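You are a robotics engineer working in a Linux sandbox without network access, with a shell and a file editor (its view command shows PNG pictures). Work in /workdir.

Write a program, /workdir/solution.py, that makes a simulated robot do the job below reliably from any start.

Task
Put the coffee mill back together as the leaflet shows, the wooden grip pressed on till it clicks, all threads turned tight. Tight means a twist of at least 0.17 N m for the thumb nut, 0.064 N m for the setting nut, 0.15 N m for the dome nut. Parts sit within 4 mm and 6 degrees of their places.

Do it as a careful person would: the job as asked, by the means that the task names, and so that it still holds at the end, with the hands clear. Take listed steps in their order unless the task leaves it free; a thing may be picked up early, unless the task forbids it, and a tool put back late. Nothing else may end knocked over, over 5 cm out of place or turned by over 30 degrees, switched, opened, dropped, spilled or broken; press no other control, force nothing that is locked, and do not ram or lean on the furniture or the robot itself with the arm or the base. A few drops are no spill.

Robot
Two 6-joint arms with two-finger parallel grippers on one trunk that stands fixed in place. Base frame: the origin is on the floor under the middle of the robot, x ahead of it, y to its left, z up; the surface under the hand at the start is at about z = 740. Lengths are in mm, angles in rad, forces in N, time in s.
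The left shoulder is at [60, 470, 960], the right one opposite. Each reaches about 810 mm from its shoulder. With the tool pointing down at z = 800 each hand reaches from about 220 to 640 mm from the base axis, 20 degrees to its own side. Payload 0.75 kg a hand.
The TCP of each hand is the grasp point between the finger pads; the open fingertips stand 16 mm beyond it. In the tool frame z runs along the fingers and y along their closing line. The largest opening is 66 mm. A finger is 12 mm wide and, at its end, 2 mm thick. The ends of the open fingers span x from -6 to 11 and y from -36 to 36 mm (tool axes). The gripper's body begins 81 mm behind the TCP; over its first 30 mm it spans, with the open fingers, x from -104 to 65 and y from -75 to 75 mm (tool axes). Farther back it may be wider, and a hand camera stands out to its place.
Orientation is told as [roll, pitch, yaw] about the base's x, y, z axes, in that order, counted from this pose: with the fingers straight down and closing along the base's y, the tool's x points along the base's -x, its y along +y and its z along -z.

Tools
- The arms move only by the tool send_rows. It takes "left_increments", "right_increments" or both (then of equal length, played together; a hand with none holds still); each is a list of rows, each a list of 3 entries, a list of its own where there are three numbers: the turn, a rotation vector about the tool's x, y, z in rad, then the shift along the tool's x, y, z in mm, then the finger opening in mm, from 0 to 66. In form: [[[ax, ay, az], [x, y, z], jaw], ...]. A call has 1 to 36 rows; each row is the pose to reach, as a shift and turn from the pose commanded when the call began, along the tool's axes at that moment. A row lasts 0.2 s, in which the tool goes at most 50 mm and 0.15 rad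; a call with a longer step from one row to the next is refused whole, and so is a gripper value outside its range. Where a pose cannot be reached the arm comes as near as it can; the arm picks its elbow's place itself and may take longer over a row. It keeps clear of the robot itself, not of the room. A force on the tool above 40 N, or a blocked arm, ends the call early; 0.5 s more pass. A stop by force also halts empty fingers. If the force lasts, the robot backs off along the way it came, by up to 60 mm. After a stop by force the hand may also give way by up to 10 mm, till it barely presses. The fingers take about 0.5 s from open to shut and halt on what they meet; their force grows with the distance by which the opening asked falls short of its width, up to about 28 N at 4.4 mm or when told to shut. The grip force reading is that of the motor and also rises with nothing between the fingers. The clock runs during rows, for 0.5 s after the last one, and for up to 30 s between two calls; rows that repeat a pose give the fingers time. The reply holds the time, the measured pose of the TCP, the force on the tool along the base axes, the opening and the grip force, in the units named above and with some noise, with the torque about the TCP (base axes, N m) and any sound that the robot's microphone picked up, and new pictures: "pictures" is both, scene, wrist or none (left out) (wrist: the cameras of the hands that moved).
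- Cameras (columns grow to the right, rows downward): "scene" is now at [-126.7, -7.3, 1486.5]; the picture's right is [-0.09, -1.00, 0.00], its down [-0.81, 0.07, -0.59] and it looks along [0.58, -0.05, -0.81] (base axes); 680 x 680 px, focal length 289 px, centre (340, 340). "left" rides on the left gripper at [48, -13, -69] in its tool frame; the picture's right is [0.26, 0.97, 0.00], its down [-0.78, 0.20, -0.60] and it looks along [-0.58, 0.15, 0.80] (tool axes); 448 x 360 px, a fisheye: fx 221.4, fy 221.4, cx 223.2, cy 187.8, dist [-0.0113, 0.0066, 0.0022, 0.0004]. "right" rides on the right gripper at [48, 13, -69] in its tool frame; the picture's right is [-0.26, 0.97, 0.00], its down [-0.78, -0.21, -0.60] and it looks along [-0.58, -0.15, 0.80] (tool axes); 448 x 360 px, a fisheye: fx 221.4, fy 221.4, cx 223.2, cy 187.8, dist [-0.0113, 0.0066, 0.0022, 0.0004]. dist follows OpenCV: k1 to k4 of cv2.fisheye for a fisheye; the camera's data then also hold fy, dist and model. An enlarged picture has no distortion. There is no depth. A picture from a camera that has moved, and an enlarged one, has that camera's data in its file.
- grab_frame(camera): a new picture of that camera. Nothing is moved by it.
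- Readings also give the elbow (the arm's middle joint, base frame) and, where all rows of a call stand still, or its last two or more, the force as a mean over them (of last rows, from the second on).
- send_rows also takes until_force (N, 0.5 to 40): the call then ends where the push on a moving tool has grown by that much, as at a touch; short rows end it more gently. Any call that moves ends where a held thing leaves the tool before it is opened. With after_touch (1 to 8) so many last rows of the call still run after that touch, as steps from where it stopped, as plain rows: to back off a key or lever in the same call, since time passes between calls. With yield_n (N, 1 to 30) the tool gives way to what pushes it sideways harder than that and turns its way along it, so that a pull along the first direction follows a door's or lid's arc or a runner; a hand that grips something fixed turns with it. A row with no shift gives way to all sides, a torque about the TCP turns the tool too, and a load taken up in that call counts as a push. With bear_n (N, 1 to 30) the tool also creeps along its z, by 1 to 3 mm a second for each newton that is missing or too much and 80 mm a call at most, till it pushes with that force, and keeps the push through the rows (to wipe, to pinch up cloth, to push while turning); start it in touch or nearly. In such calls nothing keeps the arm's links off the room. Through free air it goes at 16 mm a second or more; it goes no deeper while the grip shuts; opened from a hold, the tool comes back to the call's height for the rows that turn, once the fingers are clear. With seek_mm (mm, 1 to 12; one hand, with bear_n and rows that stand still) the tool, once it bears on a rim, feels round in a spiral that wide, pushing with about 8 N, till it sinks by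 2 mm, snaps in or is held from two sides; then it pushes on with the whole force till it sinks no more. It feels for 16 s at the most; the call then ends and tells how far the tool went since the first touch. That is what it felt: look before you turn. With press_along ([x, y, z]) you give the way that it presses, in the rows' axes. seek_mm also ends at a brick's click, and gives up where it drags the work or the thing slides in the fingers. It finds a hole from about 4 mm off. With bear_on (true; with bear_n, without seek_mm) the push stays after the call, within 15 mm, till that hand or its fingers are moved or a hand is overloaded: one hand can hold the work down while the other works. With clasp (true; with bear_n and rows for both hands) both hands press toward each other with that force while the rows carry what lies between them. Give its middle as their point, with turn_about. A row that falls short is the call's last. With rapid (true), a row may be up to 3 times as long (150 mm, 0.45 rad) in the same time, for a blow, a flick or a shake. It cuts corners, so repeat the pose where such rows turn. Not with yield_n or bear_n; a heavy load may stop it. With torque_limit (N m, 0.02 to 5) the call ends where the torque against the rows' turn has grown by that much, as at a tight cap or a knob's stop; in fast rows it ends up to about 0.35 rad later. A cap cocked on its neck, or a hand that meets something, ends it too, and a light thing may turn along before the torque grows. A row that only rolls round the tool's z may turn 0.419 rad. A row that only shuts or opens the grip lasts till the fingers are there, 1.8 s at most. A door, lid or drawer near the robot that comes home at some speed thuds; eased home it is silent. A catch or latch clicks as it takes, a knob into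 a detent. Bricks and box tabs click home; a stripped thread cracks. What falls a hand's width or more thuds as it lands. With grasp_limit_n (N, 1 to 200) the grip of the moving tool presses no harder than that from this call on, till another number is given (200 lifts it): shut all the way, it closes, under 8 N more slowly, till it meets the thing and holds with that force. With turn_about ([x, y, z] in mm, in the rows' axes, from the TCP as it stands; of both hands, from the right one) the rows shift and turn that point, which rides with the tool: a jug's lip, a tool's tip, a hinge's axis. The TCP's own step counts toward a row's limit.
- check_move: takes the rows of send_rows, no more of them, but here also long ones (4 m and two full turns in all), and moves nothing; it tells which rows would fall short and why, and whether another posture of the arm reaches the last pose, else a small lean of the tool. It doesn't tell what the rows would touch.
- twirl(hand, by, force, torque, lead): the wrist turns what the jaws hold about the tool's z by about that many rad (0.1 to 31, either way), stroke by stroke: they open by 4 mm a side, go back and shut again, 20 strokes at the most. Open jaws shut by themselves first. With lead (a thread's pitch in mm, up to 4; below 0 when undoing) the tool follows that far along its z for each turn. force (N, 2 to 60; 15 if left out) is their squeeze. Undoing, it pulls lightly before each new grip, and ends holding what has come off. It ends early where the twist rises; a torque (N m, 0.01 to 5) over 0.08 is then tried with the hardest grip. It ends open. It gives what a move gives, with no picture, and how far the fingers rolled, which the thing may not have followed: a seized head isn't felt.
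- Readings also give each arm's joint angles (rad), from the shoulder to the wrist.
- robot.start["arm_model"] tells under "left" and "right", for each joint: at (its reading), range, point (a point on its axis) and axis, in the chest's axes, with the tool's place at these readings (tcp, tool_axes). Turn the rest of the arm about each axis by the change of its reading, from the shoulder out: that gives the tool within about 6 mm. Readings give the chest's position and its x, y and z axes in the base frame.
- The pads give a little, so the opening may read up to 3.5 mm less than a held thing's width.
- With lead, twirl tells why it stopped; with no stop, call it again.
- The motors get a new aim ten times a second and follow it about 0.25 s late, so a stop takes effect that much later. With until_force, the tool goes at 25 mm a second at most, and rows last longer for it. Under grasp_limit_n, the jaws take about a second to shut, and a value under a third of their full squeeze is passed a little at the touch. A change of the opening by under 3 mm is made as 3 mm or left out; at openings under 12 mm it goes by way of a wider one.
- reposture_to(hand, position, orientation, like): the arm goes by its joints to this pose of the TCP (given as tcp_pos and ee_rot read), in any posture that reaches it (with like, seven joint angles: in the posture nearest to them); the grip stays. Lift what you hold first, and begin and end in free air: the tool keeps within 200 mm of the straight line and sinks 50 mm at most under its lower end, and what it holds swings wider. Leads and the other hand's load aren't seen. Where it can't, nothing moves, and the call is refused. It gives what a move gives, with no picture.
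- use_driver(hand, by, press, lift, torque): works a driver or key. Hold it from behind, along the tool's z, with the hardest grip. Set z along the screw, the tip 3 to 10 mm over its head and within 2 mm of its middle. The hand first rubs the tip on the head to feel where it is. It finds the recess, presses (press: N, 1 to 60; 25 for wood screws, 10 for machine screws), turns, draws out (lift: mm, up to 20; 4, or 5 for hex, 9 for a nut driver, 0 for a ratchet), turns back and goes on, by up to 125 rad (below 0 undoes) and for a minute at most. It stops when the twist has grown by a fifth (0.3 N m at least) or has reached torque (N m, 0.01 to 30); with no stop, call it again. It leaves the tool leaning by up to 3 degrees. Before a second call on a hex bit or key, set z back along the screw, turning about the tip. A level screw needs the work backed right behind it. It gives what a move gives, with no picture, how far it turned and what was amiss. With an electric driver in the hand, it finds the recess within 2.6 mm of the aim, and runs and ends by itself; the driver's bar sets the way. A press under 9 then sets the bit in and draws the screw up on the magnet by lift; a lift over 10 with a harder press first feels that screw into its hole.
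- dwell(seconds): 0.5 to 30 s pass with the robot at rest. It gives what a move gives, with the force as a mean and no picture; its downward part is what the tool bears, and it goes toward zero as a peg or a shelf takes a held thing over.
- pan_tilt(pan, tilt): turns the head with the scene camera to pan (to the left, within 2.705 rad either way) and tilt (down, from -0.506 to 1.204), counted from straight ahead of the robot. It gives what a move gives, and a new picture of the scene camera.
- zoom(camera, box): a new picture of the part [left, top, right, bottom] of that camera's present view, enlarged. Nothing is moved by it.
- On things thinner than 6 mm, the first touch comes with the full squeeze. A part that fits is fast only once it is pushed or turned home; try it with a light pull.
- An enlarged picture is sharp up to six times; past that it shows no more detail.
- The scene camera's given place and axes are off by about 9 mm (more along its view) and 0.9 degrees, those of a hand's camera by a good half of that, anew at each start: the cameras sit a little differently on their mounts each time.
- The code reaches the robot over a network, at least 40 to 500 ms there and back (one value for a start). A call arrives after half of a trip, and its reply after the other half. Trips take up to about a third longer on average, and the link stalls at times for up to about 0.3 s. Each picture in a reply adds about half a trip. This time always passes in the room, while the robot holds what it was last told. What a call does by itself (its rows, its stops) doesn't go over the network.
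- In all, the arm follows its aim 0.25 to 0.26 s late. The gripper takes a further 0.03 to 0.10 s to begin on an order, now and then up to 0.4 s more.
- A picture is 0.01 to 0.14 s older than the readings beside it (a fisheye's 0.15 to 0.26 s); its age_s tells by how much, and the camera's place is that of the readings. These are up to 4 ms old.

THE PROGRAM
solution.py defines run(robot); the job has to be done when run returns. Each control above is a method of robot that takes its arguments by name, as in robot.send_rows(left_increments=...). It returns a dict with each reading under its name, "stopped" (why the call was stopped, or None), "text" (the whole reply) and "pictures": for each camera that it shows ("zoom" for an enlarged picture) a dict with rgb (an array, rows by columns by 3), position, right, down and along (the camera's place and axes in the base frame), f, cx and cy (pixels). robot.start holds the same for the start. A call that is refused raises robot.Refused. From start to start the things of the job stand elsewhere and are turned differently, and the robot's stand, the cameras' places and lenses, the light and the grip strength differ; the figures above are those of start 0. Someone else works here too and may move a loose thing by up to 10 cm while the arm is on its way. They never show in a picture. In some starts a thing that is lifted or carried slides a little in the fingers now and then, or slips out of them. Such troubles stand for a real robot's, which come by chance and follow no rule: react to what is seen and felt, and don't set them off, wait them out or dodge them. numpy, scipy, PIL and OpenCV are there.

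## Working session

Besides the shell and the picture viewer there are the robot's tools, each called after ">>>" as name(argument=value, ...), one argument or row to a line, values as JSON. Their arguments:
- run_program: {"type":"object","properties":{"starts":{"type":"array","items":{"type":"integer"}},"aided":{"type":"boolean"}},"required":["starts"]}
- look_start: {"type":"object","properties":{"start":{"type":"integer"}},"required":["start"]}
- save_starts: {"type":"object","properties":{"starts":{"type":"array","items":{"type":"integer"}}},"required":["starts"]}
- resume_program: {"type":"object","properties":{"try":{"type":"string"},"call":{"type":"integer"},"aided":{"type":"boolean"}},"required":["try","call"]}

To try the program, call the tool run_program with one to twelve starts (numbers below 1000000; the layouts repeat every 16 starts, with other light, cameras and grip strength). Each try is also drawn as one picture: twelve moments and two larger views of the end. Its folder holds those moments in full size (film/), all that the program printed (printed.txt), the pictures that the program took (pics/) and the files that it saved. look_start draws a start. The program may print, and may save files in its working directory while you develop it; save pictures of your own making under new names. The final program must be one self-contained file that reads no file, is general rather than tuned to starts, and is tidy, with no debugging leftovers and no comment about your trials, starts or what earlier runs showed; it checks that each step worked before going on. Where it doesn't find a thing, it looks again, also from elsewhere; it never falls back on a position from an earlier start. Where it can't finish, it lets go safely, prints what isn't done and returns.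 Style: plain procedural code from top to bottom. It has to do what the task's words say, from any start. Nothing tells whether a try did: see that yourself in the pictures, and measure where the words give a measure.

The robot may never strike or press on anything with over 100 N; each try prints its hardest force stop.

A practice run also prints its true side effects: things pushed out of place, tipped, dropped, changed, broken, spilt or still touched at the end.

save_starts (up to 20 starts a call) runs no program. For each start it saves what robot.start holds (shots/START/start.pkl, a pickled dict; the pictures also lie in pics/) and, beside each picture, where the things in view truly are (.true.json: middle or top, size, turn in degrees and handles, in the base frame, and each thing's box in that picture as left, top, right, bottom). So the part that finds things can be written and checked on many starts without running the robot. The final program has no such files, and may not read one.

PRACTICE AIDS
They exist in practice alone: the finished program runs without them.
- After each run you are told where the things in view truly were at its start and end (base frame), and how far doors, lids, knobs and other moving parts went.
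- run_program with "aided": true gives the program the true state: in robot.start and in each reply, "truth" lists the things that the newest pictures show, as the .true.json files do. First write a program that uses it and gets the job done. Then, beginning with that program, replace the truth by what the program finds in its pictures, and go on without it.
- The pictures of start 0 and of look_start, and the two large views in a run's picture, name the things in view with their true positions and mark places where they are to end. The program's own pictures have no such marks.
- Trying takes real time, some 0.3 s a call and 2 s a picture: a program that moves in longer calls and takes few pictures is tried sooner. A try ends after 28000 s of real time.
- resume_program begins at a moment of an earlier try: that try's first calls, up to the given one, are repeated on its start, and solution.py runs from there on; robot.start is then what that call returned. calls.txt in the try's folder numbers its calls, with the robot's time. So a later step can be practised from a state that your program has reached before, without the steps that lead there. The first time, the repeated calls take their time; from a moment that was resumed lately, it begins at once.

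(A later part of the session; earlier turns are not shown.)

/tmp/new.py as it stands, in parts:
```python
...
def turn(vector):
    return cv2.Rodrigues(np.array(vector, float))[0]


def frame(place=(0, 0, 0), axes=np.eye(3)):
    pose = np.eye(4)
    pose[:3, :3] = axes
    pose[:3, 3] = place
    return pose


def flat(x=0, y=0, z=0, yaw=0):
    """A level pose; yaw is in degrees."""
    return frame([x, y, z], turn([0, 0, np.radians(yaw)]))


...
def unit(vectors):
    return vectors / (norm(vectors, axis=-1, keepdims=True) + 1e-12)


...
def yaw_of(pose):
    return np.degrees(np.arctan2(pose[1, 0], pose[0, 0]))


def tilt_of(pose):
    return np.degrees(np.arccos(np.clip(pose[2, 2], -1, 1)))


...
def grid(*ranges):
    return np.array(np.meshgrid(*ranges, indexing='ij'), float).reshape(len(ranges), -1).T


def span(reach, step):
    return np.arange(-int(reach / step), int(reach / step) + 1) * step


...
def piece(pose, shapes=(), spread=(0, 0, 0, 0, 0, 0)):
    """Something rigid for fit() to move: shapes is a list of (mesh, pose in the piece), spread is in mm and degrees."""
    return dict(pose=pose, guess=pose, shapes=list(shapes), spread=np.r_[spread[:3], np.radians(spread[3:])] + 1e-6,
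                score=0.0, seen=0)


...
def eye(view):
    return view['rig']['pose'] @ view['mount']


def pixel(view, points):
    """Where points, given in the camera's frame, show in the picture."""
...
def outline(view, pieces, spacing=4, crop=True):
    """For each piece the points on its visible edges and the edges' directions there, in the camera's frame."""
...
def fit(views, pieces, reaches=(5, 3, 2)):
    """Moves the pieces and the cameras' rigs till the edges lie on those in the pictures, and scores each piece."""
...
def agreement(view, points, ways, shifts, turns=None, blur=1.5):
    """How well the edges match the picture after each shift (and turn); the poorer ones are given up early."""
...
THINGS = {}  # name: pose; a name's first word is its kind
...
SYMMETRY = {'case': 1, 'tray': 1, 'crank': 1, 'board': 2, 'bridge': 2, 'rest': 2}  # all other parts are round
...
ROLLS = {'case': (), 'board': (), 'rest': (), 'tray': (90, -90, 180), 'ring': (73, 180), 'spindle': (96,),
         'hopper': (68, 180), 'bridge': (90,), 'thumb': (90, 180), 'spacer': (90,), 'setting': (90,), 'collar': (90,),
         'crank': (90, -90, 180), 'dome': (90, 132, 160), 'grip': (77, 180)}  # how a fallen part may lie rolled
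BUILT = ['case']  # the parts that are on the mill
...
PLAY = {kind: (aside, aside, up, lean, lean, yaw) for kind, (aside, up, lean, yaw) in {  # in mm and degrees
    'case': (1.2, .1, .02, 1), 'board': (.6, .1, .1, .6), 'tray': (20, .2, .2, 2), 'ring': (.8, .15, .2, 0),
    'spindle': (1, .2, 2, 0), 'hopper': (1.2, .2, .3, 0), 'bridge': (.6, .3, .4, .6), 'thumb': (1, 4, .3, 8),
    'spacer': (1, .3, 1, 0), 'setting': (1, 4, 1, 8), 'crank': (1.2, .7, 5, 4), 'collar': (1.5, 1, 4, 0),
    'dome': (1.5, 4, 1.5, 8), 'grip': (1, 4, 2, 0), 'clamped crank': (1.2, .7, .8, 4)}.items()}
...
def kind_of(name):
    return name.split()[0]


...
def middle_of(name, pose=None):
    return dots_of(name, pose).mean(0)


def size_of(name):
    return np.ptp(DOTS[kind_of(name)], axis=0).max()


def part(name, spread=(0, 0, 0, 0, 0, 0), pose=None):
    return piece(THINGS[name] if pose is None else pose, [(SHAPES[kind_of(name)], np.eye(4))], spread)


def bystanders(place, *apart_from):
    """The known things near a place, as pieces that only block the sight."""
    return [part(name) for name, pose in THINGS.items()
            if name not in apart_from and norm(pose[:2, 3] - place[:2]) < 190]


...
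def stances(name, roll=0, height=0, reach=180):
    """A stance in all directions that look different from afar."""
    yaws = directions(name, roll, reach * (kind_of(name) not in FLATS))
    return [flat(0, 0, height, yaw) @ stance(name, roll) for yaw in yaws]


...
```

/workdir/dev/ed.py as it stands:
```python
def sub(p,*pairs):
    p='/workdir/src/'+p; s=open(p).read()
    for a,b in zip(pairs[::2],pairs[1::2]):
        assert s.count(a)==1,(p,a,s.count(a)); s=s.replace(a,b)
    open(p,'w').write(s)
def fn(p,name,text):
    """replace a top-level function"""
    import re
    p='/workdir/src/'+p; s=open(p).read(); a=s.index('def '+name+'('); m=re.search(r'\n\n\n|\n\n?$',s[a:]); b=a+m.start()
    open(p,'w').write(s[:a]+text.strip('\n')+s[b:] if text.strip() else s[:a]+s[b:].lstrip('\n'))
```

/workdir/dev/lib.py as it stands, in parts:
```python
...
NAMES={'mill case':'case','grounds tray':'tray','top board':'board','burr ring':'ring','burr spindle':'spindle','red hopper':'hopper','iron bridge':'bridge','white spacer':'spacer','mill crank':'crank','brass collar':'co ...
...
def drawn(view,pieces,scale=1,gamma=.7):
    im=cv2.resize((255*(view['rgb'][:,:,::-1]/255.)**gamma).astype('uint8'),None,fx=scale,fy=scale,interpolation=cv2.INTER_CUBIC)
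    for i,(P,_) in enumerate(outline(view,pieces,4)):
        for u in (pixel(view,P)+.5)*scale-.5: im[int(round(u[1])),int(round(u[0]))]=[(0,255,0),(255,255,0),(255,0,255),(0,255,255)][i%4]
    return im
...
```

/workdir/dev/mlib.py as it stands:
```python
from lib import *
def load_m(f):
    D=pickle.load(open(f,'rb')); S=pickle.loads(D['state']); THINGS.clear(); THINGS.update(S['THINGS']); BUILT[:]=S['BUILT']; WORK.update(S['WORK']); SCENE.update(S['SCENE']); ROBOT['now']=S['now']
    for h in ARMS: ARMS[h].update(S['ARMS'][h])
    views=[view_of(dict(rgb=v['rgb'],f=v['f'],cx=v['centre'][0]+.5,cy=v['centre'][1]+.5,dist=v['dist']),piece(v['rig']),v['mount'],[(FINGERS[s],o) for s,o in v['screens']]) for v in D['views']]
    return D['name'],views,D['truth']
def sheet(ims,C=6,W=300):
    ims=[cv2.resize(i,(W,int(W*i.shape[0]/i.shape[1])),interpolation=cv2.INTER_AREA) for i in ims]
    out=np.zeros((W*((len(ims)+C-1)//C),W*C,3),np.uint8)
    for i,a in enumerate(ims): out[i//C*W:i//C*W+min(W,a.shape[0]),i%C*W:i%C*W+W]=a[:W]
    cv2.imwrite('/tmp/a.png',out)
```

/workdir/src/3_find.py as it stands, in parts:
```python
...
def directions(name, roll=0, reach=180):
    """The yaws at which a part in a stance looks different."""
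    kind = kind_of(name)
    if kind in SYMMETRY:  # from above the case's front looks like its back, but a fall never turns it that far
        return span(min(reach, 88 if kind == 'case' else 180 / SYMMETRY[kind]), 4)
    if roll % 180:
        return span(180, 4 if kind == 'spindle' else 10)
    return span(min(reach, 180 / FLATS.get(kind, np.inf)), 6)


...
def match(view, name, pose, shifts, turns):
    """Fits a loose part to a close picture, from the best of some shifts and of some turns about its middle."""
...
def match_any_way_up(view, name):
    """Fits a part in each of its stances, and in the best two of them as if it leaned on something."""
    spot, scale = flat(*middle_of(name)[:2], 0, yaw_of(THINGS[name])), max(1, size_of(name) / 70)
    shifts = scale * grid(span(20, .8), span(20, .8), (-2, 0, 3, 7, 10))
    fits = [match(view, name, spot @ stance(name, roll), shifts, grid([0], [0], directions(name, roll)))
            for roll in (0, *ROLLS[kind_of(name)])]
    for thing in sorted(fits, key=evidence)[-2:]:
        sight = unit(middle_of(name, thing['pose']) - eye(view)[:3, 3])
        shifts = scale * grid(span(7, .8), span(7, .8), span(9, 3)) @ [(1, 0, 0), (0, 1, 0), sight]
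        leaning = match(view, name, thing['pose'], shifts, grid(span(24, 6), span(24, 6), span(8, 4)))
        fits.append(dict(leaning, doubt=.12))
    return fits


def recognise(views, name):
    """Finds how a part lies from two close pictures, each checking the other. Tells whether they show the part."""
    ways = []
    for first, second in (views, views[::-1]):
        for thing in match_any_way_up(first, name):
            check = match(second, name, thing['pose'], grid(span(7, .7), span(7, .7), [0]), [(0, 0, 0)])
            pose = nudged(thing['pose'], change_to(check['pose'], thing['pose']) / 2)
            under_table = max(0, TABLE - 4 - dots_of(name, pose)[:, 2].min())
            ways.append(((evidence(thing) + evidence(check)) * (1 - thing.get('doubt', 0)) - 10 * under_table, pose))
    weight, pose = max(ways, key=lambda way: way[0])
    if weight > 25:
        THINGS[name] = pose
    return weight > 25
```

View /tmp/a.png

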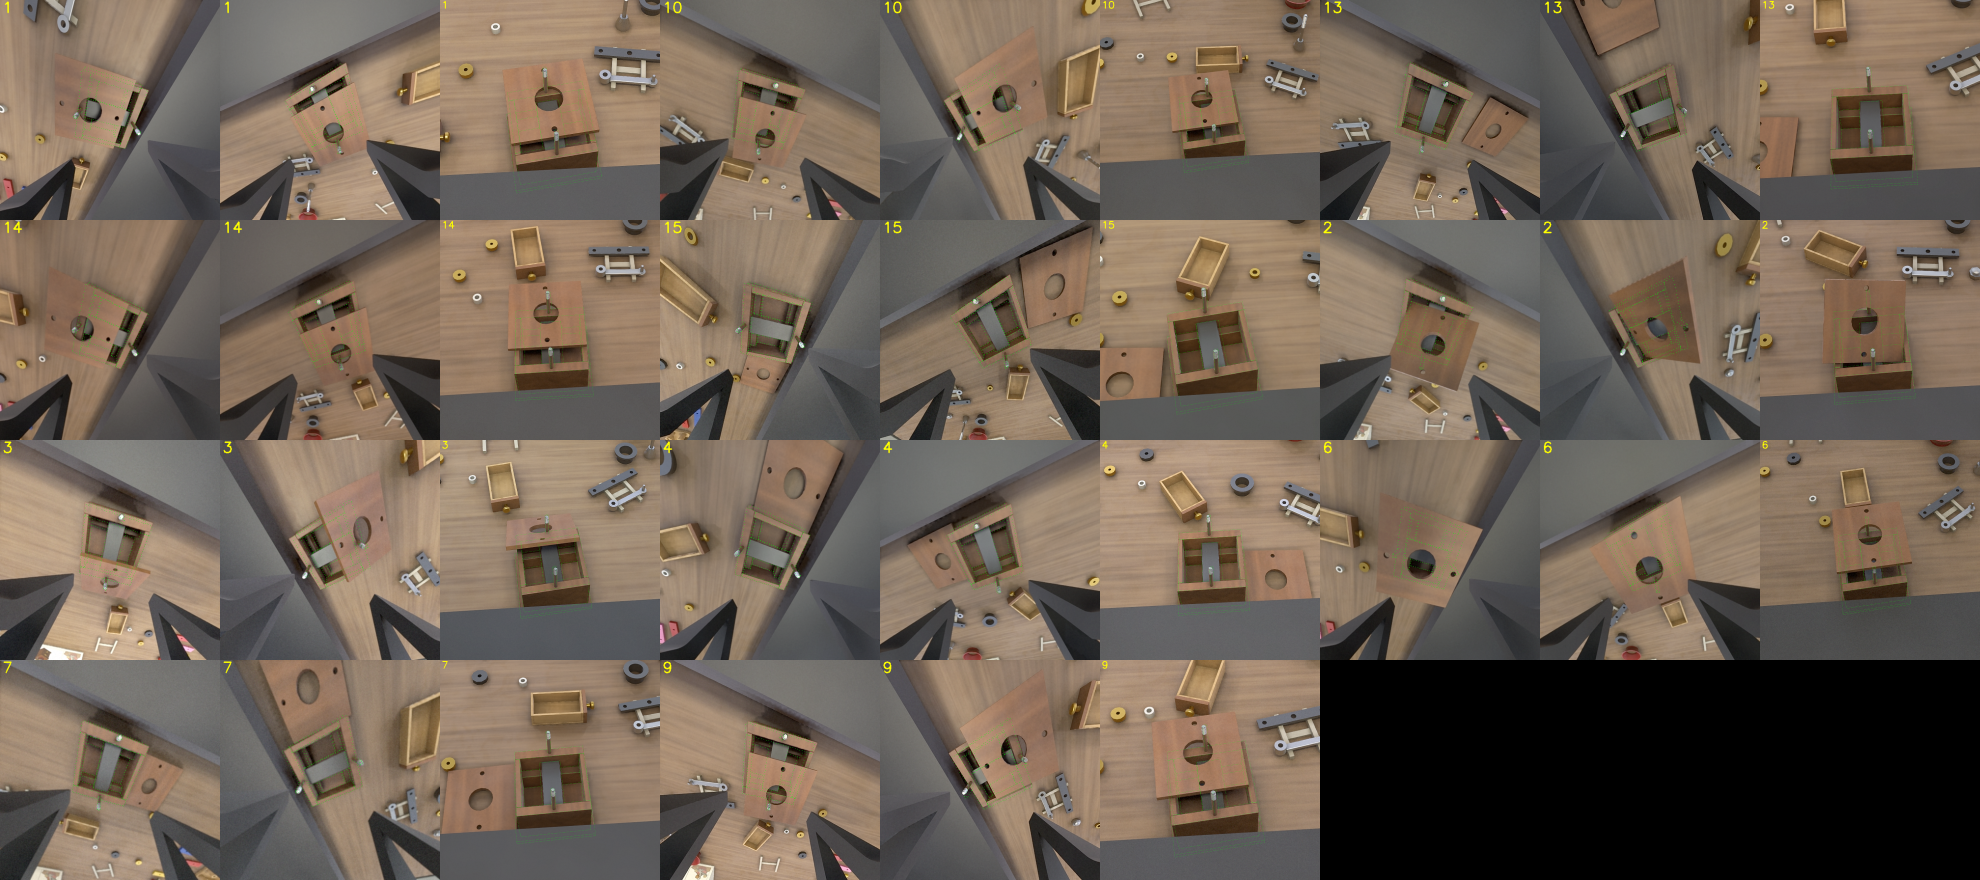

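```bash
cd /workdir/dev && cat > m_new.py <<'EOF'
def perches(view, name):
    """The few poses on the mill, at any height and lying or leaning any way, that best match a distant picture."""
    kind, middle, camera = kind_of(name), THINGS['case'][:3, 3] + [0, 0, 105], eye(view)
    shifts = grid(span(90, 2), span(90, 2), span(60 * (size_of(name) > 60), 30))
    leans = np.radians(grid(span(48, 8), span(48, 8), span(10 * (kind in SYMMETRY), 5)))
    poses = [pose for roll in (0, *ROLLS[kind]) for pose in stances(name, roll)]
    poses += [frame(axes=turn([x, y, 0]) @ turn([0, 0, z])) for x, y, z in leans]
    hits = []
    for pose in flat(yaw=yaw_of(THINGS[name])) @ poses:
        pose = frame(middle - middle_of(name, pose)) @ pose
        points, ways = outline(view, [part(name, (1, 1, 1, 0, 0, 0), pose)], 8)[0]
        scores = agreement(view, points, ways, shifts, blur=2.2)
        hits.append((scores.max() * len(points) ** .5, frame(camera[:3, :3] @ shifts[scores.argmax()]) @ pose))
    return sorted(hits, key=lambda hit: -hit[0])[:6]


def triangulate(views, name, pose):
    sight = unit(middle_of(name, pose) - eye(views[0])[:3, 3])
    thing = part(name, (3, 3, 3, 4, 4, 4), pose)
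    fit(views[:1], [thing], (4, 3))
    shifts = grid(span(3, 1), span(3, 1), span(80, 1)) @ [(1, 0, 0), (0, 1, 0), sight]
    scores = sum(agreement(view, *outline(view, [thing], 8)[0], shifts @ eye(view)[:3, :3], blur=2.2) for view in views[1:])
    thing = part(name, (3, 3, 3, 4, 4, 4), frame(shifts[scores.argmax()]) @ thing['pose'])
    fit(views, [thing, *bystanders(thing['pose'][:3, 3], name)], (6, 4, 3, 2))
    return thing
EOF
cat > t_m1.py <<'EOF'
from mlib import *
exec(open('m_new.py').read())
ims=[]
for run in sorted(glob.glob('/workdir/runs/'+sys.argv[1])):
    F=sorted(glob.glob(run+'/m*.pkl'))
    if not F: continue
    name,hv,truth=load_m(F[0]); name,sv,truth=load_m(F[1]); views=sv+hv
    for v in hv: v['rig']=piece(v['rig']['pose'],spread=(1.5,1.5,1.5,.3,.3,.3))
    t=[t for t in truth if NAMES.get(t['name'])==kind_of(name)]; t0=time.time()
    P=perches(views[0],name); t1=time.time(); R=[]
    for s,p in P:
        for v in hv: v['rig']['pose']=v['rig']['guess']
        R.append(triangulate(views,name,p))
    print(run[-3:],t and (t[0]['centre'],t[0].get('tilt')),f'{t1-t0:.0f}+{time.time()-t1:.0f}s')
    for (s,p),r in zip(P,R): print(f"    {s:.2f} {middle_of(name,p).round()} t{tilt_of(p):.0f} -> {middle_of(name,r['pose']).round()} t{tilt_of(r['pose']):.0f} {r['score']:.2f}/{r['seen']}")
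    b=max(R,key=evidence); ims+=[drawn(v,[b]) for v in views]
sheet(ims,9,220)
EOF
python3 t_m1.py '070*'
```

```text
rt1 ([287.0, 2.0, 829.0], 0) 45+1s
    2.62 [292.   2. 829.] t0 -> [293.   1. 828.] t0 0.97/707
    2.62 [292.   2. 829.] t0 -> [293.   1. 828.] t0 0.97/707
    2.15 [275.   1. 815.] t25 -> [264.  -3. 836.] t28 0.34/640
    2.14 [275.  -1. 815.] t24 -> [263.  -3. 836.] t24 0.30/659
    2.05 [249. -70. 836.] t25 -> [261. -77. 808.] t25 0.32/740
    1.93 [236.  -7. 900.] t16 -> [268.  -3. 855.] t13 0.41/743
t10 ([301.0, 20.0, 829.0], 0) 43+1s
    2.37 [298.  22. 835.] t0 -> [301.  22. 829.] t0 0.95/625
    2.37 [298.  22. 835.] t0 -> [301.  22. 829.] t0 0.95/624
    2.11 [319.  24. 813.] t41 -> [287.  18. 855.] t40 0.43/754
    2.02 [298.  20. 835.] t0 -> [301.  21. 829.] t0 0.89/623
    1.99 [298.  22. 835.] t8 -> [301.  22. 829.] t0 0.96/623
    1.98 [301.  22. 837.] t49 -> [287.  18. 855.] t41 0.44/755
t13 [] 46+0s
    2.46 [260.  13. 804.] t24 -> [274.   8. 771.] t27 0.39/213
    2.34 [260.  13. 804.] t16 -> [274.   8. 769.] t23 0.43/224
    2.28 [273.   8. 775.] t34 -> [275.   6. 771.] t31 0.58/247
    2.27 [259.  -3. 803.] t41 -> [261.  -3. 801.] t43 0.40/618
    2.22 [259.   1. 803.] t23 -> [303.   7. 733.] t23 0.72/174
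    2.15 [270.  12. 773.] t8 -> [277.   9. 757.] t9 0.46/187
t14 ([310.0, 7.0, 829.0], 0) 45+1s
    2.12 [268.  14. 773.] t16 -> [251.  14. 796.] t21 0.19/366
    2.03 [301.   7. 837.] t0 -> [307.   8. 828.] t0 0.96/675
    2.03 [301.   7. 837.] t0 -> [307.   8. 828.] t0 0.96/675
    2.03 [268.   4. 773.] t18 -> [285.   4. 733.] t22 0.35/60
    2.02 [277.   7. 819.] t25 -> [272.   8. 824.] t29 0.32/534
    1.99 [277.   9. 819.] t24 -> [242.  12. 878.] t25 0.29/745
t15 ([242.0, 139.0, 744.0], 0) 46+1s
    2.05 [273.  -4. 775.] t29 -> [280.   3. 757.] t28 0.43/118
    2.04 [292.   1. 791.] t24 -> [301.   3. 771.] t25 0.46/340
    1.93 [291.  -7. 791.] t16 -> [279.  -6. 807.] t15 0.23/375
    1.88 [259. -69. 806.] t25 -> [273. -67. 783.] t25 0.22/396
    1.88 [291.  -3. 791.] t34 -> [332.   2. 723.] t36 0.33/207
    1.88 [267.  -1. 770.] t40 -> [255.   2. 788.] t31 0.44/345
rt2 ([278.0, 12.0, 860.0], 43) 45+1s
    3.40 [280.  11. 857.] t43 -> [277.  11. 861.] t44 0.87/894
    3.28 [280.  11. 857.] t40 -> [277.  11. 861.] t44 0.87/894
    2.94 [280.  11. 857.] t36 -> [277.  11. 861.] t44 0.86/895
    2.90 [280.  11. 857.] t43 -> [272.  10. 868.] t36 0.48/833
    2.87 [280.  11. 857.] t32 -> [277.  11. 860.] t44 0.88/894
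    2.80 [280.  11. 857.] t24 -> [278.  11. 859.] t31 0.62/795
rt3 ([326.0, 13.0, 826.0], 35) 44+1s
    1.98 [230. -63. 859.] t24 -> [230. -64. 859.] t26 0.38/743
    1.90 [290.  -1. 788.] t24 -> [256.  -0. 839.] t29 0.34/709
    1.82 [290.   1. 788.] t43 -> [263.   3. 827.] t44 0.27/567
    1.81 [289.  -9. 788.] t16 -> [277.  -3. 808.] t14 0.22/394
    1.79 [243.  16. 826.] t16 -> [213.  15. 874.] t23 0.23/796
    1.73 [256.  -7. 800.] t34 -> [260.  -4. 789.] t33 0.44/305
rt4 ([254.0, -115.0, 749.0], 5) 44+0s
    2.36 [269.   4. 771.] t49 -> [269.   4. 770.] t47 0.61/205
    2.17 [291.  13. 789.] t34 -> [293.  10. 790.] t35 0.44/362
    2.16 [258. -41. 803.] t25 -> [279. -41. 757.] t24 0.36/290
    2.11 [259.  17. 802.] t29 -> [252.  17. 819.] t28 0.42/673
    2.08 [269.   6. 771.] t49 -> [266.   6. 769.] t44 0.45/93
    2.07 [269.   6. 771.] t48 -> [268.   6. 769.] t40 0.42/144
rt6 ([268.0, 0.0, 888.0], 0) 44+1s
    2.65 [269.   1. 890.] t0 -> [271.   1. 887.] t0 0.97/722
    2.65 [269.   1. 890.] t0 -> [271.   1. 887.] t0 0.97/722
    1.95 [317.   2. 812.] t16 -> [269.   1. 887.] t3 0.78/725
    1.87 [269.   1. 890.] t8 -> [271.   1. 887.] t0 0.97/722
    1.86 [269.   1. 890.] t0 -> [271.   0. 887.] t0 0.89/722
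    1.74 [276.   5. 817.] t24 -> [303.   3. 773.] t18 0.33/276
rt7 ([271.0, 126.0, 749.0], 5) 45+1s
    2.54 [275.   3. 776.] t25 -> [255.  -1. 809.] t32 0.38/590
    2.51 [261.  -0. 804.] t18 -> [271.   2. 784.] t21 0.50/200
    2.22 [262.   2. 804.] t29 -> [243.  -1. 831.] t30 0.33/752
    2.17 [262.  10. 804.] t36 -> [272.   7. 779.] t42 0.52/220
    2.12 [261.  -0. 804.] t41 -> [261.  -0. 805.] t45 0.41/522
    2.05 [262.   8. 804.] t40 -> [283.  11. 756.] t41 0.57/115
rt9 ([302.0, 36.0, 829.0], 0) 46+1s
    2.65 [299.  36. 835.] t0 -> [302.  36. 829.] t0 0.97/747
    2.65 [299.  36. 835.] t0 -> [302.  36. 829.] t0 0.97/746
    2.02 [247.  31. 830.] t24 -> [257.  33. 819.] t24 0.32/700
    2.02 [299.  36. 835.] t8 -> [302.  36. 829.] t0 0.97/746
    1.96 [289.  29. 787.] t34 -> [277.  27. 806.] t37 0.29/529
    1.92 [289.  25. 787.] t34 -> [278.  24. 802.] t40 0.27/464
```

```bash
cd /workdir/dev && python3 - <<'EOF'
s=open('m_new.py').read()
s=s.replace("""    hits = []
""","""    hits, unknown = [], np.ones(view['dx'].shape, np.float32)
    for points, _ in outline(view, [part(other, PLAY['case']) for other in BUILT], 1):
        unknown[tuple(pixel(view, points).round().astype(int).T[::-1])] = 0
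    unknown = cv2.erode(unknown, np.ones((7, 7)))
    view = dict(view, dx=view['dx'] * unknown, dy=view['dy'] * unknown, blur=None)
""").replace("span(60 * (size_of(name) > 60), 30)","span(35 * (size_of(name) > 60), 35)")
open('m_new.py','w').write(s)
EOF
(python3 t_m1.py '070_start[0-3]' > /tmp/o1 &) ; python3 t_m1.py '070_start1[045]' ; sleep 5; cat /tmp/o1
```

```text
t10 ([301.0, 20.0, 829.0], 0) 30+1s
    2.25 [300.  22. 830.] t0 -> [301.  22. 829.] t0 0.95/622
    2.25 [300.  22. 830.] t0 -> [301.  22. 829.] t0 0.95/622
    1.85 [305.  22. 834.] t49 -> [284.  18. 861.] t45 0.40/767
    1.78 [305.  22. 834.] t41 -> [288.  19. 855.] t40 0.44/756
    1.72 [247.  17. 831.] t24 -> [257.  18. 815.] t25 0.33/593
    1.64 [300.  22. 830.] t8 -> [301.  22. 829.] t0 0.95/624
t14 ([310.0, 7.0, 829.0], 0) 29+1s
    2.09 [304.   7. 833.] t0 -> [307.   8. 828.] t0 0.96/675
    2.09 [304.   7. 833.] t0 -> [307.   8. 828.] t0 0.96/675
    1.85 [228. -61. 865.] t24 -> [234. -60. 852.] t23 0.36/791
    1.78 [229.   7. 863.] t34 -> [246.   4. 837.] t32 0.24/784
    1.68 [257. -74. 799.] t16 -> [236. -68. 847.] t26 0.30/762
    1.61 [258.   2. 797.] t40 -> [226.  -2. 856.] t43 0.20/796
t15 ([242.0, 139.0, 744.0], 0) 29+1s
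    1.68 [231. -38. 866.] t25 -> [271. -42. 790.] t20 0.25/478
    1.64 [262.   5. 798.] t29 -> [289.   6. 744.] t29 0.60/121
    1.56 [262.   5. 798.] t34 -> [245.   7. 834.] t37 0.42/802
    1.54 [247.   2. 832.] t54 -> [228.   3. 862.] t50 0.27/838
    1.47 [262.   7. 798.] t24 -> [271.   4. 782.] t25 0.42/262
    1.40 [246.  -6. 832.] t23 -> [218.  -4. 879.] t28 0.19/913
rt1 ([287.0, 2.0, 829.0], 0) 31+1s
    1.90 [234. -79. 869.] t25 -> [203. -69. 933.] t26 0.20/877
    1.89 [277.  -2. 810.] t24 -> [265.  -2. 834.] t18 0.35/650
    1.82 [294.   1. 824.] t0 -> [293.   1. 828.] t0 0.97/708
    1.82 [294.   1. 824.] t0 -> [293.   1. 828.] t0 0.96/708
    1.63 [266.  41. 799.] t23 -> [261.  43. 810.] t27 0.27/658
    1.60 [263. -81. 803.] t18 -> [270. -80. 788.] t27 0.27/558
rt2 ([278.0, 12.0, 860.0], 43) 28+1s
    3.12 [280.  11. 857.] t43 -> [277.  11. 861.] t44 0.87/894
    2.80 [280.  11. 857.] t40 -> [277.  11. 861.] t44 0.87/894
    2.60 [280.  11. 857.] t36 -> [277.  11. 861.] t44 0.86/895
    2.45 [280.  11. 857.] t43 -> [272.  10. 868.] t36 0.48/833
    2.36 [280.  11. 857.] t32 -> [277.  11. 860.] t44 0.88/894
    2.27 [280.  11. 857.] t24 -> [278.  11. 859.] t31 0.62/795
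rt3 ([326.0, 13.0, 826.0], 35) 28+1s
    1.60 [259.  35. 793.] t24 -> [230.  29. 857.] t24 0.29/716
    1.49 [302.  17. 830.] t48 -> [311.  19. 816.] t48 0.56/491
    1.47 [258.  51. 791.] t16 -> [252.  49. 806.] t24 0.37/590
    1.40 [321.  18. 845.] t24 -> [325.  17. 836.] t26 0.60/621
    1.37 [243.  74. 823.] t23 -> [264.  80. 779.] t29 0.27/496
    1.34 [244.  58. 825.] t25 -> [237.  60. 840.] t23 0.34/776
```

```bash
cd /workdir/dev && sed -i 's/\[:6\]$/[:60]/' m_new.py && sed -i 's/for (s,p),r in zip(P,R): print(f"    {s:.2f}/for i,((s,p),r) in sorted(enumerate(zip(P,R)),key=lambda e:-evidence(e[1][1]))[:3]: print(f"    #{i} {s:.2f}/' t_m1.py && (python3 t_m1.py '070_start[0-7]' > /tmp/o1 &) ; python3 t_m1.py '070_start1[0345]' ; sleep 85; cat /tmp/o1
```

```text
t10 ([301.0, 20.0, 829.0], 0) 29+5s
    #36 1.28 [300.  22. 830.] t8 -> [301.  22. 829.] t0 0.96/623
    #5 1.64 [300.  22. 830.] t8 -> [301.  22. 829.] t0 0.95/624
    #27 1.35 [300.  22. 830.] t8 -> [301.  22. 829.] t0 0.95/624
t13 [] 29+6s
    #37 1.10 [253.  47. 790.] t8 -> [263.  50. 768.] t10 0.54/403
    #3 1.80 [262.  -5. 800.] t34 -> [273.  -1. 770.] t30 0.59/179
    #45 1.05 [230.  47. 816.] t11 -> [263.  50. 766.] t10 0.54/400
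t14 ([310.0, 7.0, 829.0], 0) 28+6s
    #0 2.09 [304.   7. 833.] t0 -> [307.   8. 828.] t0 0.96/675
    #1 2.09 [304.   7. 833.] t0 -> [307.   8. 828.] t0 0.96/675
    #24 1.23 [301.   8. 831.] t8 -> [307.   8. 828.] t0 0.96/675
t15 ([242.0, 139.0, 744.0], 0) 29+5s
    #58 0.87 [261.  13. 797.] t47 -> [279.  18. 756.] t52 0.59/229
    #1 1.64 [262.   5. 798.] t29 -> [289.   6. 744.] t29 0.60/121
    #45 0.93 [260.   1. 797.] t33 -> [281.   6. 753.] t32 0.60/70
rt1 ([287.0, 2.0, 829.0], 0) 32+6s
    #39 1.13 [293.   2. 823.] t11 -> [293.   1. 828.] t0 0.97/706
    #28 1.20 [296.   1. 826.] t11 -> [293.   1. 828.] t0 0.97/709
    #2 1.82 [294.   1. 824.] t0 -> [293.   1. 828.] t0 0.97/708
rt2 ([278.0, 12.0, 860.0], 43) 29+6s
    #4 2.36 [280.  11. 857.] t32 -> [277.  11. 860.] t44 0.88/894
    #6 2.26 [280.  11. 857.] t29 -> [277.  11. 860.] t44 0.88/895
    #30 1.59 [280.  15. 857.] t51 -> [277.  11. 861.] t44 0.88/895
rt3 ([326.0, 13.0, 826.0], 35) 27+5s
    #9 1.27 [297.  14. 871.] t32 -> [321.  18. 826.] t35 0.96/587
    #54 0.96 [309.  23. 835.] t40 -> [317.  18. 823.] t40 0.65/568
    #8 1.30 [309.  23. 835.] t40 -> [317.  18. 823.] t40 0.65/568
rt4 ([254.0, -115.0, 749.0], 5) 28+5s
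    #22 1.22 [261.   6. 797.] t43 -> [288.   8. 748.] t50 0.53/107
    #23 1.21 [262.  52. 795.] t18 -> [255.  52. 812.] t22 0.47/591
    #21 1.23 [262.  50. 795.] t25 -> [255.  52. 811.] t24 0.46/575
rt6 ([268.0, 0.0, 888.0], 0) 28+5s
    #0 1.78 [267.   1. 895.] t0 -> [271.   1. 887.] t0 0.97/722
    #1 1.78 [267.   1. 895.] t0 -> [271.   1. 887.] t0 0.97/722
    #32 1.08 [264.   1. 892.] t11 -> [271.   1. 887.] t0 0.97/722
rt7 ([271.0, 126.0, 749.0], 5) 28+5s
    #6 1.62 [249.  -3. 833.] t36 -> [272.   0. 785.] t40 0.48/221
    #3 1.66 [264. -42. 801.] t29 -> [264. -43. 801.] t24 0.48/564
    #46 1.09 [249.   1. 833.] t43 -> [278.   3. 777.] t45 0.44/236
```

```bash
cd /workdir && grep -h "EXAMINE" runs/05[1-8]*/log.txt runs/06*/log.txt | sed 's/\[[0-9]* [0-9]*s\] EXAMINE//' | awk -F'|' '{split($2,a," "); split($1,b," "); n=split(a[1],c,/[:+]/); m=(c[2]<c[3])?c[2]:c[3]; if (b[1]=="True" && (m<15 || b[2]=="board")) print substr($1,1,90), a[1]}' | head -70; grep -h "EXAMINE True" runs/05[1-8]*/log.txt runs/06*/log.txt | wc -l
```

```text
 True board [656.  171.5 748.6] y-69 ERR[4.6 1.3 1.3] dy0.5 t6.9/7  7:230+240
 True board [658.5 170.1 748.3] y-68 ERR[5.1 2.  1. ] dy-0.4 t7.1/7  7:245+220
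 True spindle [485.  -93.2 747.6] y154 ERR[ 7.2 -0.9 -3.7] dy0.0 t92.3/96  92:132+7
 True board [705.2 163.8 752.4] y-76 ERR[0.2 4.8 2.1] dy-89.5 t0.0/0  0:200+180
 True rest [679.  180.5 737.7] y14.4 t0.0  0:44+3
 True dome [ 509.3 -271.9  751.5] y-82 ERR[-6.4  2.1 -1. ] dy9.3 t93.2/90  90:36+4
 True dome [ 381.7 -283.6  758.1] y112 ERR[ 1.6  0.3 -1.4] dy0.4 t171.3/180  163:4+139
 True board [646.3 130.1 749.9] y-48 ERR[-4.   1.6 -0.4] dy0.4 t7.4/7  8:239+194
 True board [651.4 129.1 750. ] y-47 ERR[-3.9  1.6 -0.3] dy0.7 t7.5/7  7:231+231
 True board [687.6 157.1 751.2] y30 ERR[-1.4  5.1  0.9] dy0.5 t0.0/0  0:181+213
 True spindle [708.3 115.5 751.2] y56 ERR[179.7 402.   11.5] dy0.0 t80.5/96  85:40+-5
 True spindle [765.  179.9 760.5] y36 ERR[224.3 389.3   5.4] dy0.0 t96.2/96  102:55+-9
 True spindle [758.  180.6 764.2] y43 ERR[218.8 388.4   7. ] dy0.0 t98.4/96  102:48+4
 True rest [681.6 168.3 741.6] y30.8 t0.0  0:31+-2
 True board [647.1  53.9 747.8] y52 ERR[-1.   2.6 -0.6] dy-89.1 t5.2/5  5:144+164
 True board [299.8 214.7 740.2] y87 ERR[-1.2 -0.3 -0.1] dy1.0 t0.0/0  0:195+208
 True board [661.6 152.3 751.8] y-28 ERR[4.6 0.3 1.5] dy89.8 t0.0/0  0:170+137
 True crank [ 407.  -203.3  752.7] y95.2 t99.9  99:89+14
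 True board [268.1 123.1 746.2] y-85 ERR[ 5.1 -2.6  0.9] dy0.1 t4.9/5  5:205+210
 True board [643.9 140.9 751.5] y16 ERR[ -1.1 -10.1   1.2] dy-1.2 t0.0/0  0:212+218
 True board [668.2 182.7 750.8] y-21 ERR[2.2 7.7 0.5] dy-0.0 t0.0/0  0:170+195
 True board [709.1 101.3 751. ] y11 ERR[-0.9  4.3  0.7] dy0.6 t0.0/0  0:214+182
 True board [709.  101.2 751.2] y-79 ERR[-1.   4.2  0.9] dy-89.4 t0.0/0  0:193+159
 True board [709.  101.2 751.1] y-79 ERR[-1.   4.2  0.8] dy-89.4 t0.0/0  0:174+184
 True board [709.  101.4 751. ] y11 ERR[-1.   4.4  0.7] dy0.6 t0.0/0  0:216+204
 True board [708.9 101.1 751.1] y11 ERR[-1.1  4.1  0.8] dy0.6 t0.0/0  0:226+182
 True board [709.4 101.  751.8] y-79 ERR[-0.6  4.   1.5] dy-89.4 t0.0/0  0:173+187
 True board [449.9 145.6 740.6] y90 ERR[3.9 1.6 0.3] dy0.4 t0.0/0  0:195+199
 True board [709.  101.2 751.1] y11 ERR[-1.   4.2  0.8] dy0.6 t0.0/0  0:196+216
 True board [704.7 130.2 751.8] y71 ERR[-1.2  5.5  1.5] dy-89.5 t5.1/5  5:215+170
 True board [318.4 220.2 740.8] y91 ERR[-0.6  2.2  0.5] dy0.8 t0.0/0  0:197+207
 True board [622.5 -20.2 741.9] y28 ERR[-1.5 -4.2  1.6] dy-1.0 t0.0/0  0:216+227
261
```

```bash
cd /workdir && grep "EXAMINE True board" runs/05[1-8]*/log.txt runs/06*/log.txt | cut -c1-230; diff backup/src_j/3_find.py src/3_find.py
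```

```text
runs/052_start1/log.txt:[150 254s] EXAMINE True board [656.  171.5 748.6] y-69 ERR[4.6 1.3 1.3] dy0.5 t6.9/7 | 7:230+240 7:238+230 0:59+-26 0:-32+4
runs/052_start1/log.txt:[184 311s] EXAMINE True board [658.5 170.1 748.3] y-68 ERR[5.1 2.  1. ] dy-0.4 t7.1/7 | 7:245+220 0:28+60 18:19+28 0:56+-22
runs/052_start10/log.txt:[147 282s] EXAMINE True board [705.2 163.8 752.4] y-76 ERR[0.2 4.8 2.1] dy-89.5 t0.0/0 | 0:200+180 0:200+180 0:180+200 0:178+200
runs/052_start14/log.txt:[156 253s] EXAMINE True board [646.3 130.1 749.9] y-48 ERR[-4.   1.6 -0.4] dy0.4 t7.4/7 | 8:239+194 7:193+239 0:11+30 0:-76+21
runs/052_start14/log.txt:[197 309s] EXAMINE True board [651.4 129.1 750. ] y-47 ERR[-3.9  1.6 -0.3] dy0.7 t7.5/7 | 7:231+231 8:228+230 0:30+67 0:66+26
runs/052_start15/log.txt:[186 286s] EXAMINE True board [687.6 157.1 751.2] y30 ERR[-1.4  5.1  0.9] dy0.5 t0.0/0 | 0:181+213 0:181+213 0:189+160 0:186+160
runs/052_start5/log.txt:[154 251s] EXAMINE True board [647.1  53.9 747.8] y52 ERR[-1.   2.6 -0.6] dy-89.1 t5.2/5 | 5:144+164 0:-7+17 0:23+-16 0:-29+25
runs/052_start5/log.txt:[189 330s] EXAMINE True board [299.8 214.7 740.2] y87 ERR[-1.2 -0.3 -0.1] dy1.0 t0.0/0 | 0:195+208 0:208+193 0:208+193 0:193+208
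runs/052_start7/log.txt:[151 308s] EXAMINE True board [661.6 152.3 751.8] y-28 ERR[4.6 0.3 1.5] dy89.8 t0.0/0 | 0:170+137 0:169+137 0:137+167 0:137+167
runs/053_start22/log.txt:[154 337s] EXAMINE True board [268.1 123.1 746.2] y-85 ERR[ 5.1 -2.6  0.9] dy0.1 t4.9/5 | 5:205+210 5:210+205 0:46+133 0:132+7
runs/055_start8/log.txt:[121 216s] EXAMINE True board [643.9 140.9 751.5] y16 ERR[ -1.1 -10.1   1.2] dy-1.2 t0.0/0 | 0:212+218 0:212+218 0:218+212 0:218+212
runs/058_start16/log.txt:[130 250s] EXAMINE True board [668.2 182.7 750.8] y-21 ERR[2.2 7.7 0.5] dy-0.0 t0.0/0 | 0:170+195 0:170+195 0:195+170 0:195+170
runs/058_start52/log.txt:[125 228s] EXAMINE True board [709.1 101.3 751. ] y11 ERR[-0.9  4.3  0.7] dy0.6 t0.0/0 | 0:214+182 0:212+182 0:159+185 0:159+185
runs/058_start52/log.txt:[141 262s] EXAMINE True board [709.  101.2 751.2] y-79 ERR[-1.   4.2  0.9] dy-89.4 t0.0/0 | 0:193+159 0:193+157 0:157+193 0:156+193
runs/058_start52/log.txt:[157 297s] EXAMINE True board [709.  101.2 751.1] y-79 ERR[-1.   4.2  0.8] dy-89.4 t0.0/0 | 0:174+184 0:184+172 0:184+172 0:170+184
runs/058_start52/log.txt:[173 332s] EXAMINE True board [709.  101.4 751. ] y11 ERR[-1.   4.4  0.7] dy0.6 t0.0/0 | 0:216+204 0:218+200 0:179+191 0:179+190
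runs/058_start52/log.txt:[189 366s] EXAMINE True board [708.9 101.1 751.1] y11 ERR[-1.1  4.1  0.8] dy0.6 t0.0/0 | 0:226+182 0:224+182 0:151+192 0:151+192
runs/058_start52/log.txt:[205 400s] EXAMINE True board [709.4 101.  751.8] y-79 ERR[-0.6  4.   1.5] dy-89.4 t0.0/0 | 0:173+187 0:172+187 0:187+171 0:187+171
runs/060_start23/log.txt:[215 358s] EXAMINE True board [449.9 145.6 740.6] y90 ERR[3.9 1.6 0.3] dy0.4 t0.0/0 | 0:195+199 0:195+199 0:175+164 0:175+162
runs/062_start52/log.txt:[134 236s] EXAMINE True board [709.  101.2 751.1] y11 ERR[-1.   4.2  0.8] dy0.6 t0.0/0 | 0:196+216 0:218+189 0:218+189 0:191+214
runs/062_start52/log.txt:[169 299s] EXAMINE True board [704.7 130.2 751.8] y71 ERR[-1.2  5.5  1.5] dy-89.5 t5.1/5 | 5:215+170 5:170+207 0:55+-67 0:-19+-37
runs/062_start52/log.txt:[200 370s] EXAMINE True board [318.4 220.2 740.8] y91 ERR[-0.6  2.2  0.5] dy0.8 t0.0/0 | 0:197+207 0:197+207 0:175+166 0:175+165
runs/067_start127/log.txt:[484 725s] EXAMINE True board [622.5 -20.2 741.9] y28 ERR[-1.5 -4.2  1.6] dy-1.0 t0.0/0 | 0:216+227 0:229+213 0:215+227 0:228+213
```

```bash
cd /workdir && cat > /tmp/e.py <<'EOF'
exec(open('/workdir/dev/ed.py').read())
sub('3_find.py',
"""    if kind in SYMMETRY:  # from above the case's front looks like its back, but a fall never turns it that far
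        return span(min(reach, 88 if kind == 'case' else 180 / SYMMETRY[kind]), 4)
""","""    if kind in SYMMETRY:  # turned further than in a fall, the case and the board would look much the same again
        return span(min(reach, {'case': 88, 'board': 44}.get(kind, 180 / SYMMETRY[kind])), 4)
""",
"""        fits.append(dict(leaning, doubt=.12))
    return fits
""","""        fits.append(dict(leaning, doubt=.12))
    if name == 'board':  # only its two small holes show a quarter turn
        fits += [{**thing, **match(view, name, thing['pose'] @ flat(yaw=90), *np.zeros((2, 1, 3)))} for thing in fits]
    return fits
""",
"""        THINGS[name] = pose
    return weight > 25
""","""        THINGS[name] = pose
    return weight > 25


def without_mill(view):
    \"\"\"The view with the mill's own edges blotted out.\"\"\"
    rest = np.ones(view['dx'].shape, np.float32)
    for points, _ in outline(view, [part(name, PLAY['case']) for name in BUILT], 1):
        rest[tuple(pixel(view, points).round().astype(int).T[::-1])] = 0
    rest = cv2.erode(rest, np.ones((7, 7)))
    return dict(view, dx=rest * view['dx'], dy=rest * view['dy'], blur=None)


def perches(view, name):
    \"\"\"The poses on the mill, lying or leaning any way, in which a part best matches a picture from afar.\"\"\"
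    kind, middle = kind_of(name), THINGS['case'][:3, 3] + [0, 0, 105]
    shifts = grid(span(90, 2), span(90, 2), span(35 * (size_of(name) > 60), 35))
    leans = np.radians(grid(span(48, 8), span(48, 8), span(10 * (kind in SYMMETRY), 5)))
    poses = [pose for roll in (0, *ROLLS[kind]) for pose in stances(name, roll)]
    poses += [frame(axes=turn([x, y, 0]) @ turn([0, 0, z])) for x, y, z in leans]
    hits = []
    for pose in flat(yaw=yaw_of(THINGS[name])) @ poses:
        pose = frame(middle - middle_of(name, pose)) @ pose
        points, ways = outline(view, [part(name, (1, 1, 1, 0, 0, 0), pose)], 8)[0]
        scores = agreement(view, points, ways, shifts, blur=2.2)
        for _ in range(1 if kind in SYMMETRY else 3):
            best = shifts[scores.argmax()]
            hits.append((scores.max() * len(points) ** .5, frame(eye(view)[:3, :3] @ best) @ pose))
            scores[norm((shifts - best)[:, :2], axis=1) < 10] = -1
    return [pose for _, pose in sorted(hits, key=lambda hit: -hit[0])[:80]]


def triangulate(views, name, pose):
    \"\"\"Fits a part to all the pictures, from a pose that suits the first but may be too near or too far.\"\"\"
    sight, spread = unit(middle_of(name, pose) - eye(views[0])[:3, 3]), (3, 3, 3, 4, 4, 4)
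    thing = part(name, spread, pose)
    fit(views[:1], [thing], (4, 3))
    shifts = grid(span(3, 1), span(3, 1), span(80, 1)) @ [(1, 0, 0), (0, 1, 0), sight]
    scores = sum(agreement(view, *outline(view, [thing], 8)[0], shifts @ eye(view)[:3, :3], blur=2.2)
                 for view in views[1:])
    thing = part(name, spread, frame(shifts[scores.argmax()]) @ thing['pose'])
    views = [dict(view, rig=piece(view['rig']['pose'], spread=(1.5, 1.5, 1.5, .3, .3, .3))) for view in views[1:]]
    fit(views, [thing, *bystanders(thing['pose'][:3, 3], name)], (6, 4, 3, 2))
    return thing
""")
EOF
python3 /tmp/e.py && grep -n "def span" -A3 src/1_shapes.py && grep -n "def grid" -A3 src/1_shapes.py
```

```text
74:def span(reach, step):
75-    return np.arange(-int(reach / step), int(reach / step) + 1) * step
76-
77-
70:def grid(*ranges):
71-    return np.array(np.meshgrid(*ranges, indexing='ij'), float).reshape(len(ranges), -1).T
72-
73-
```

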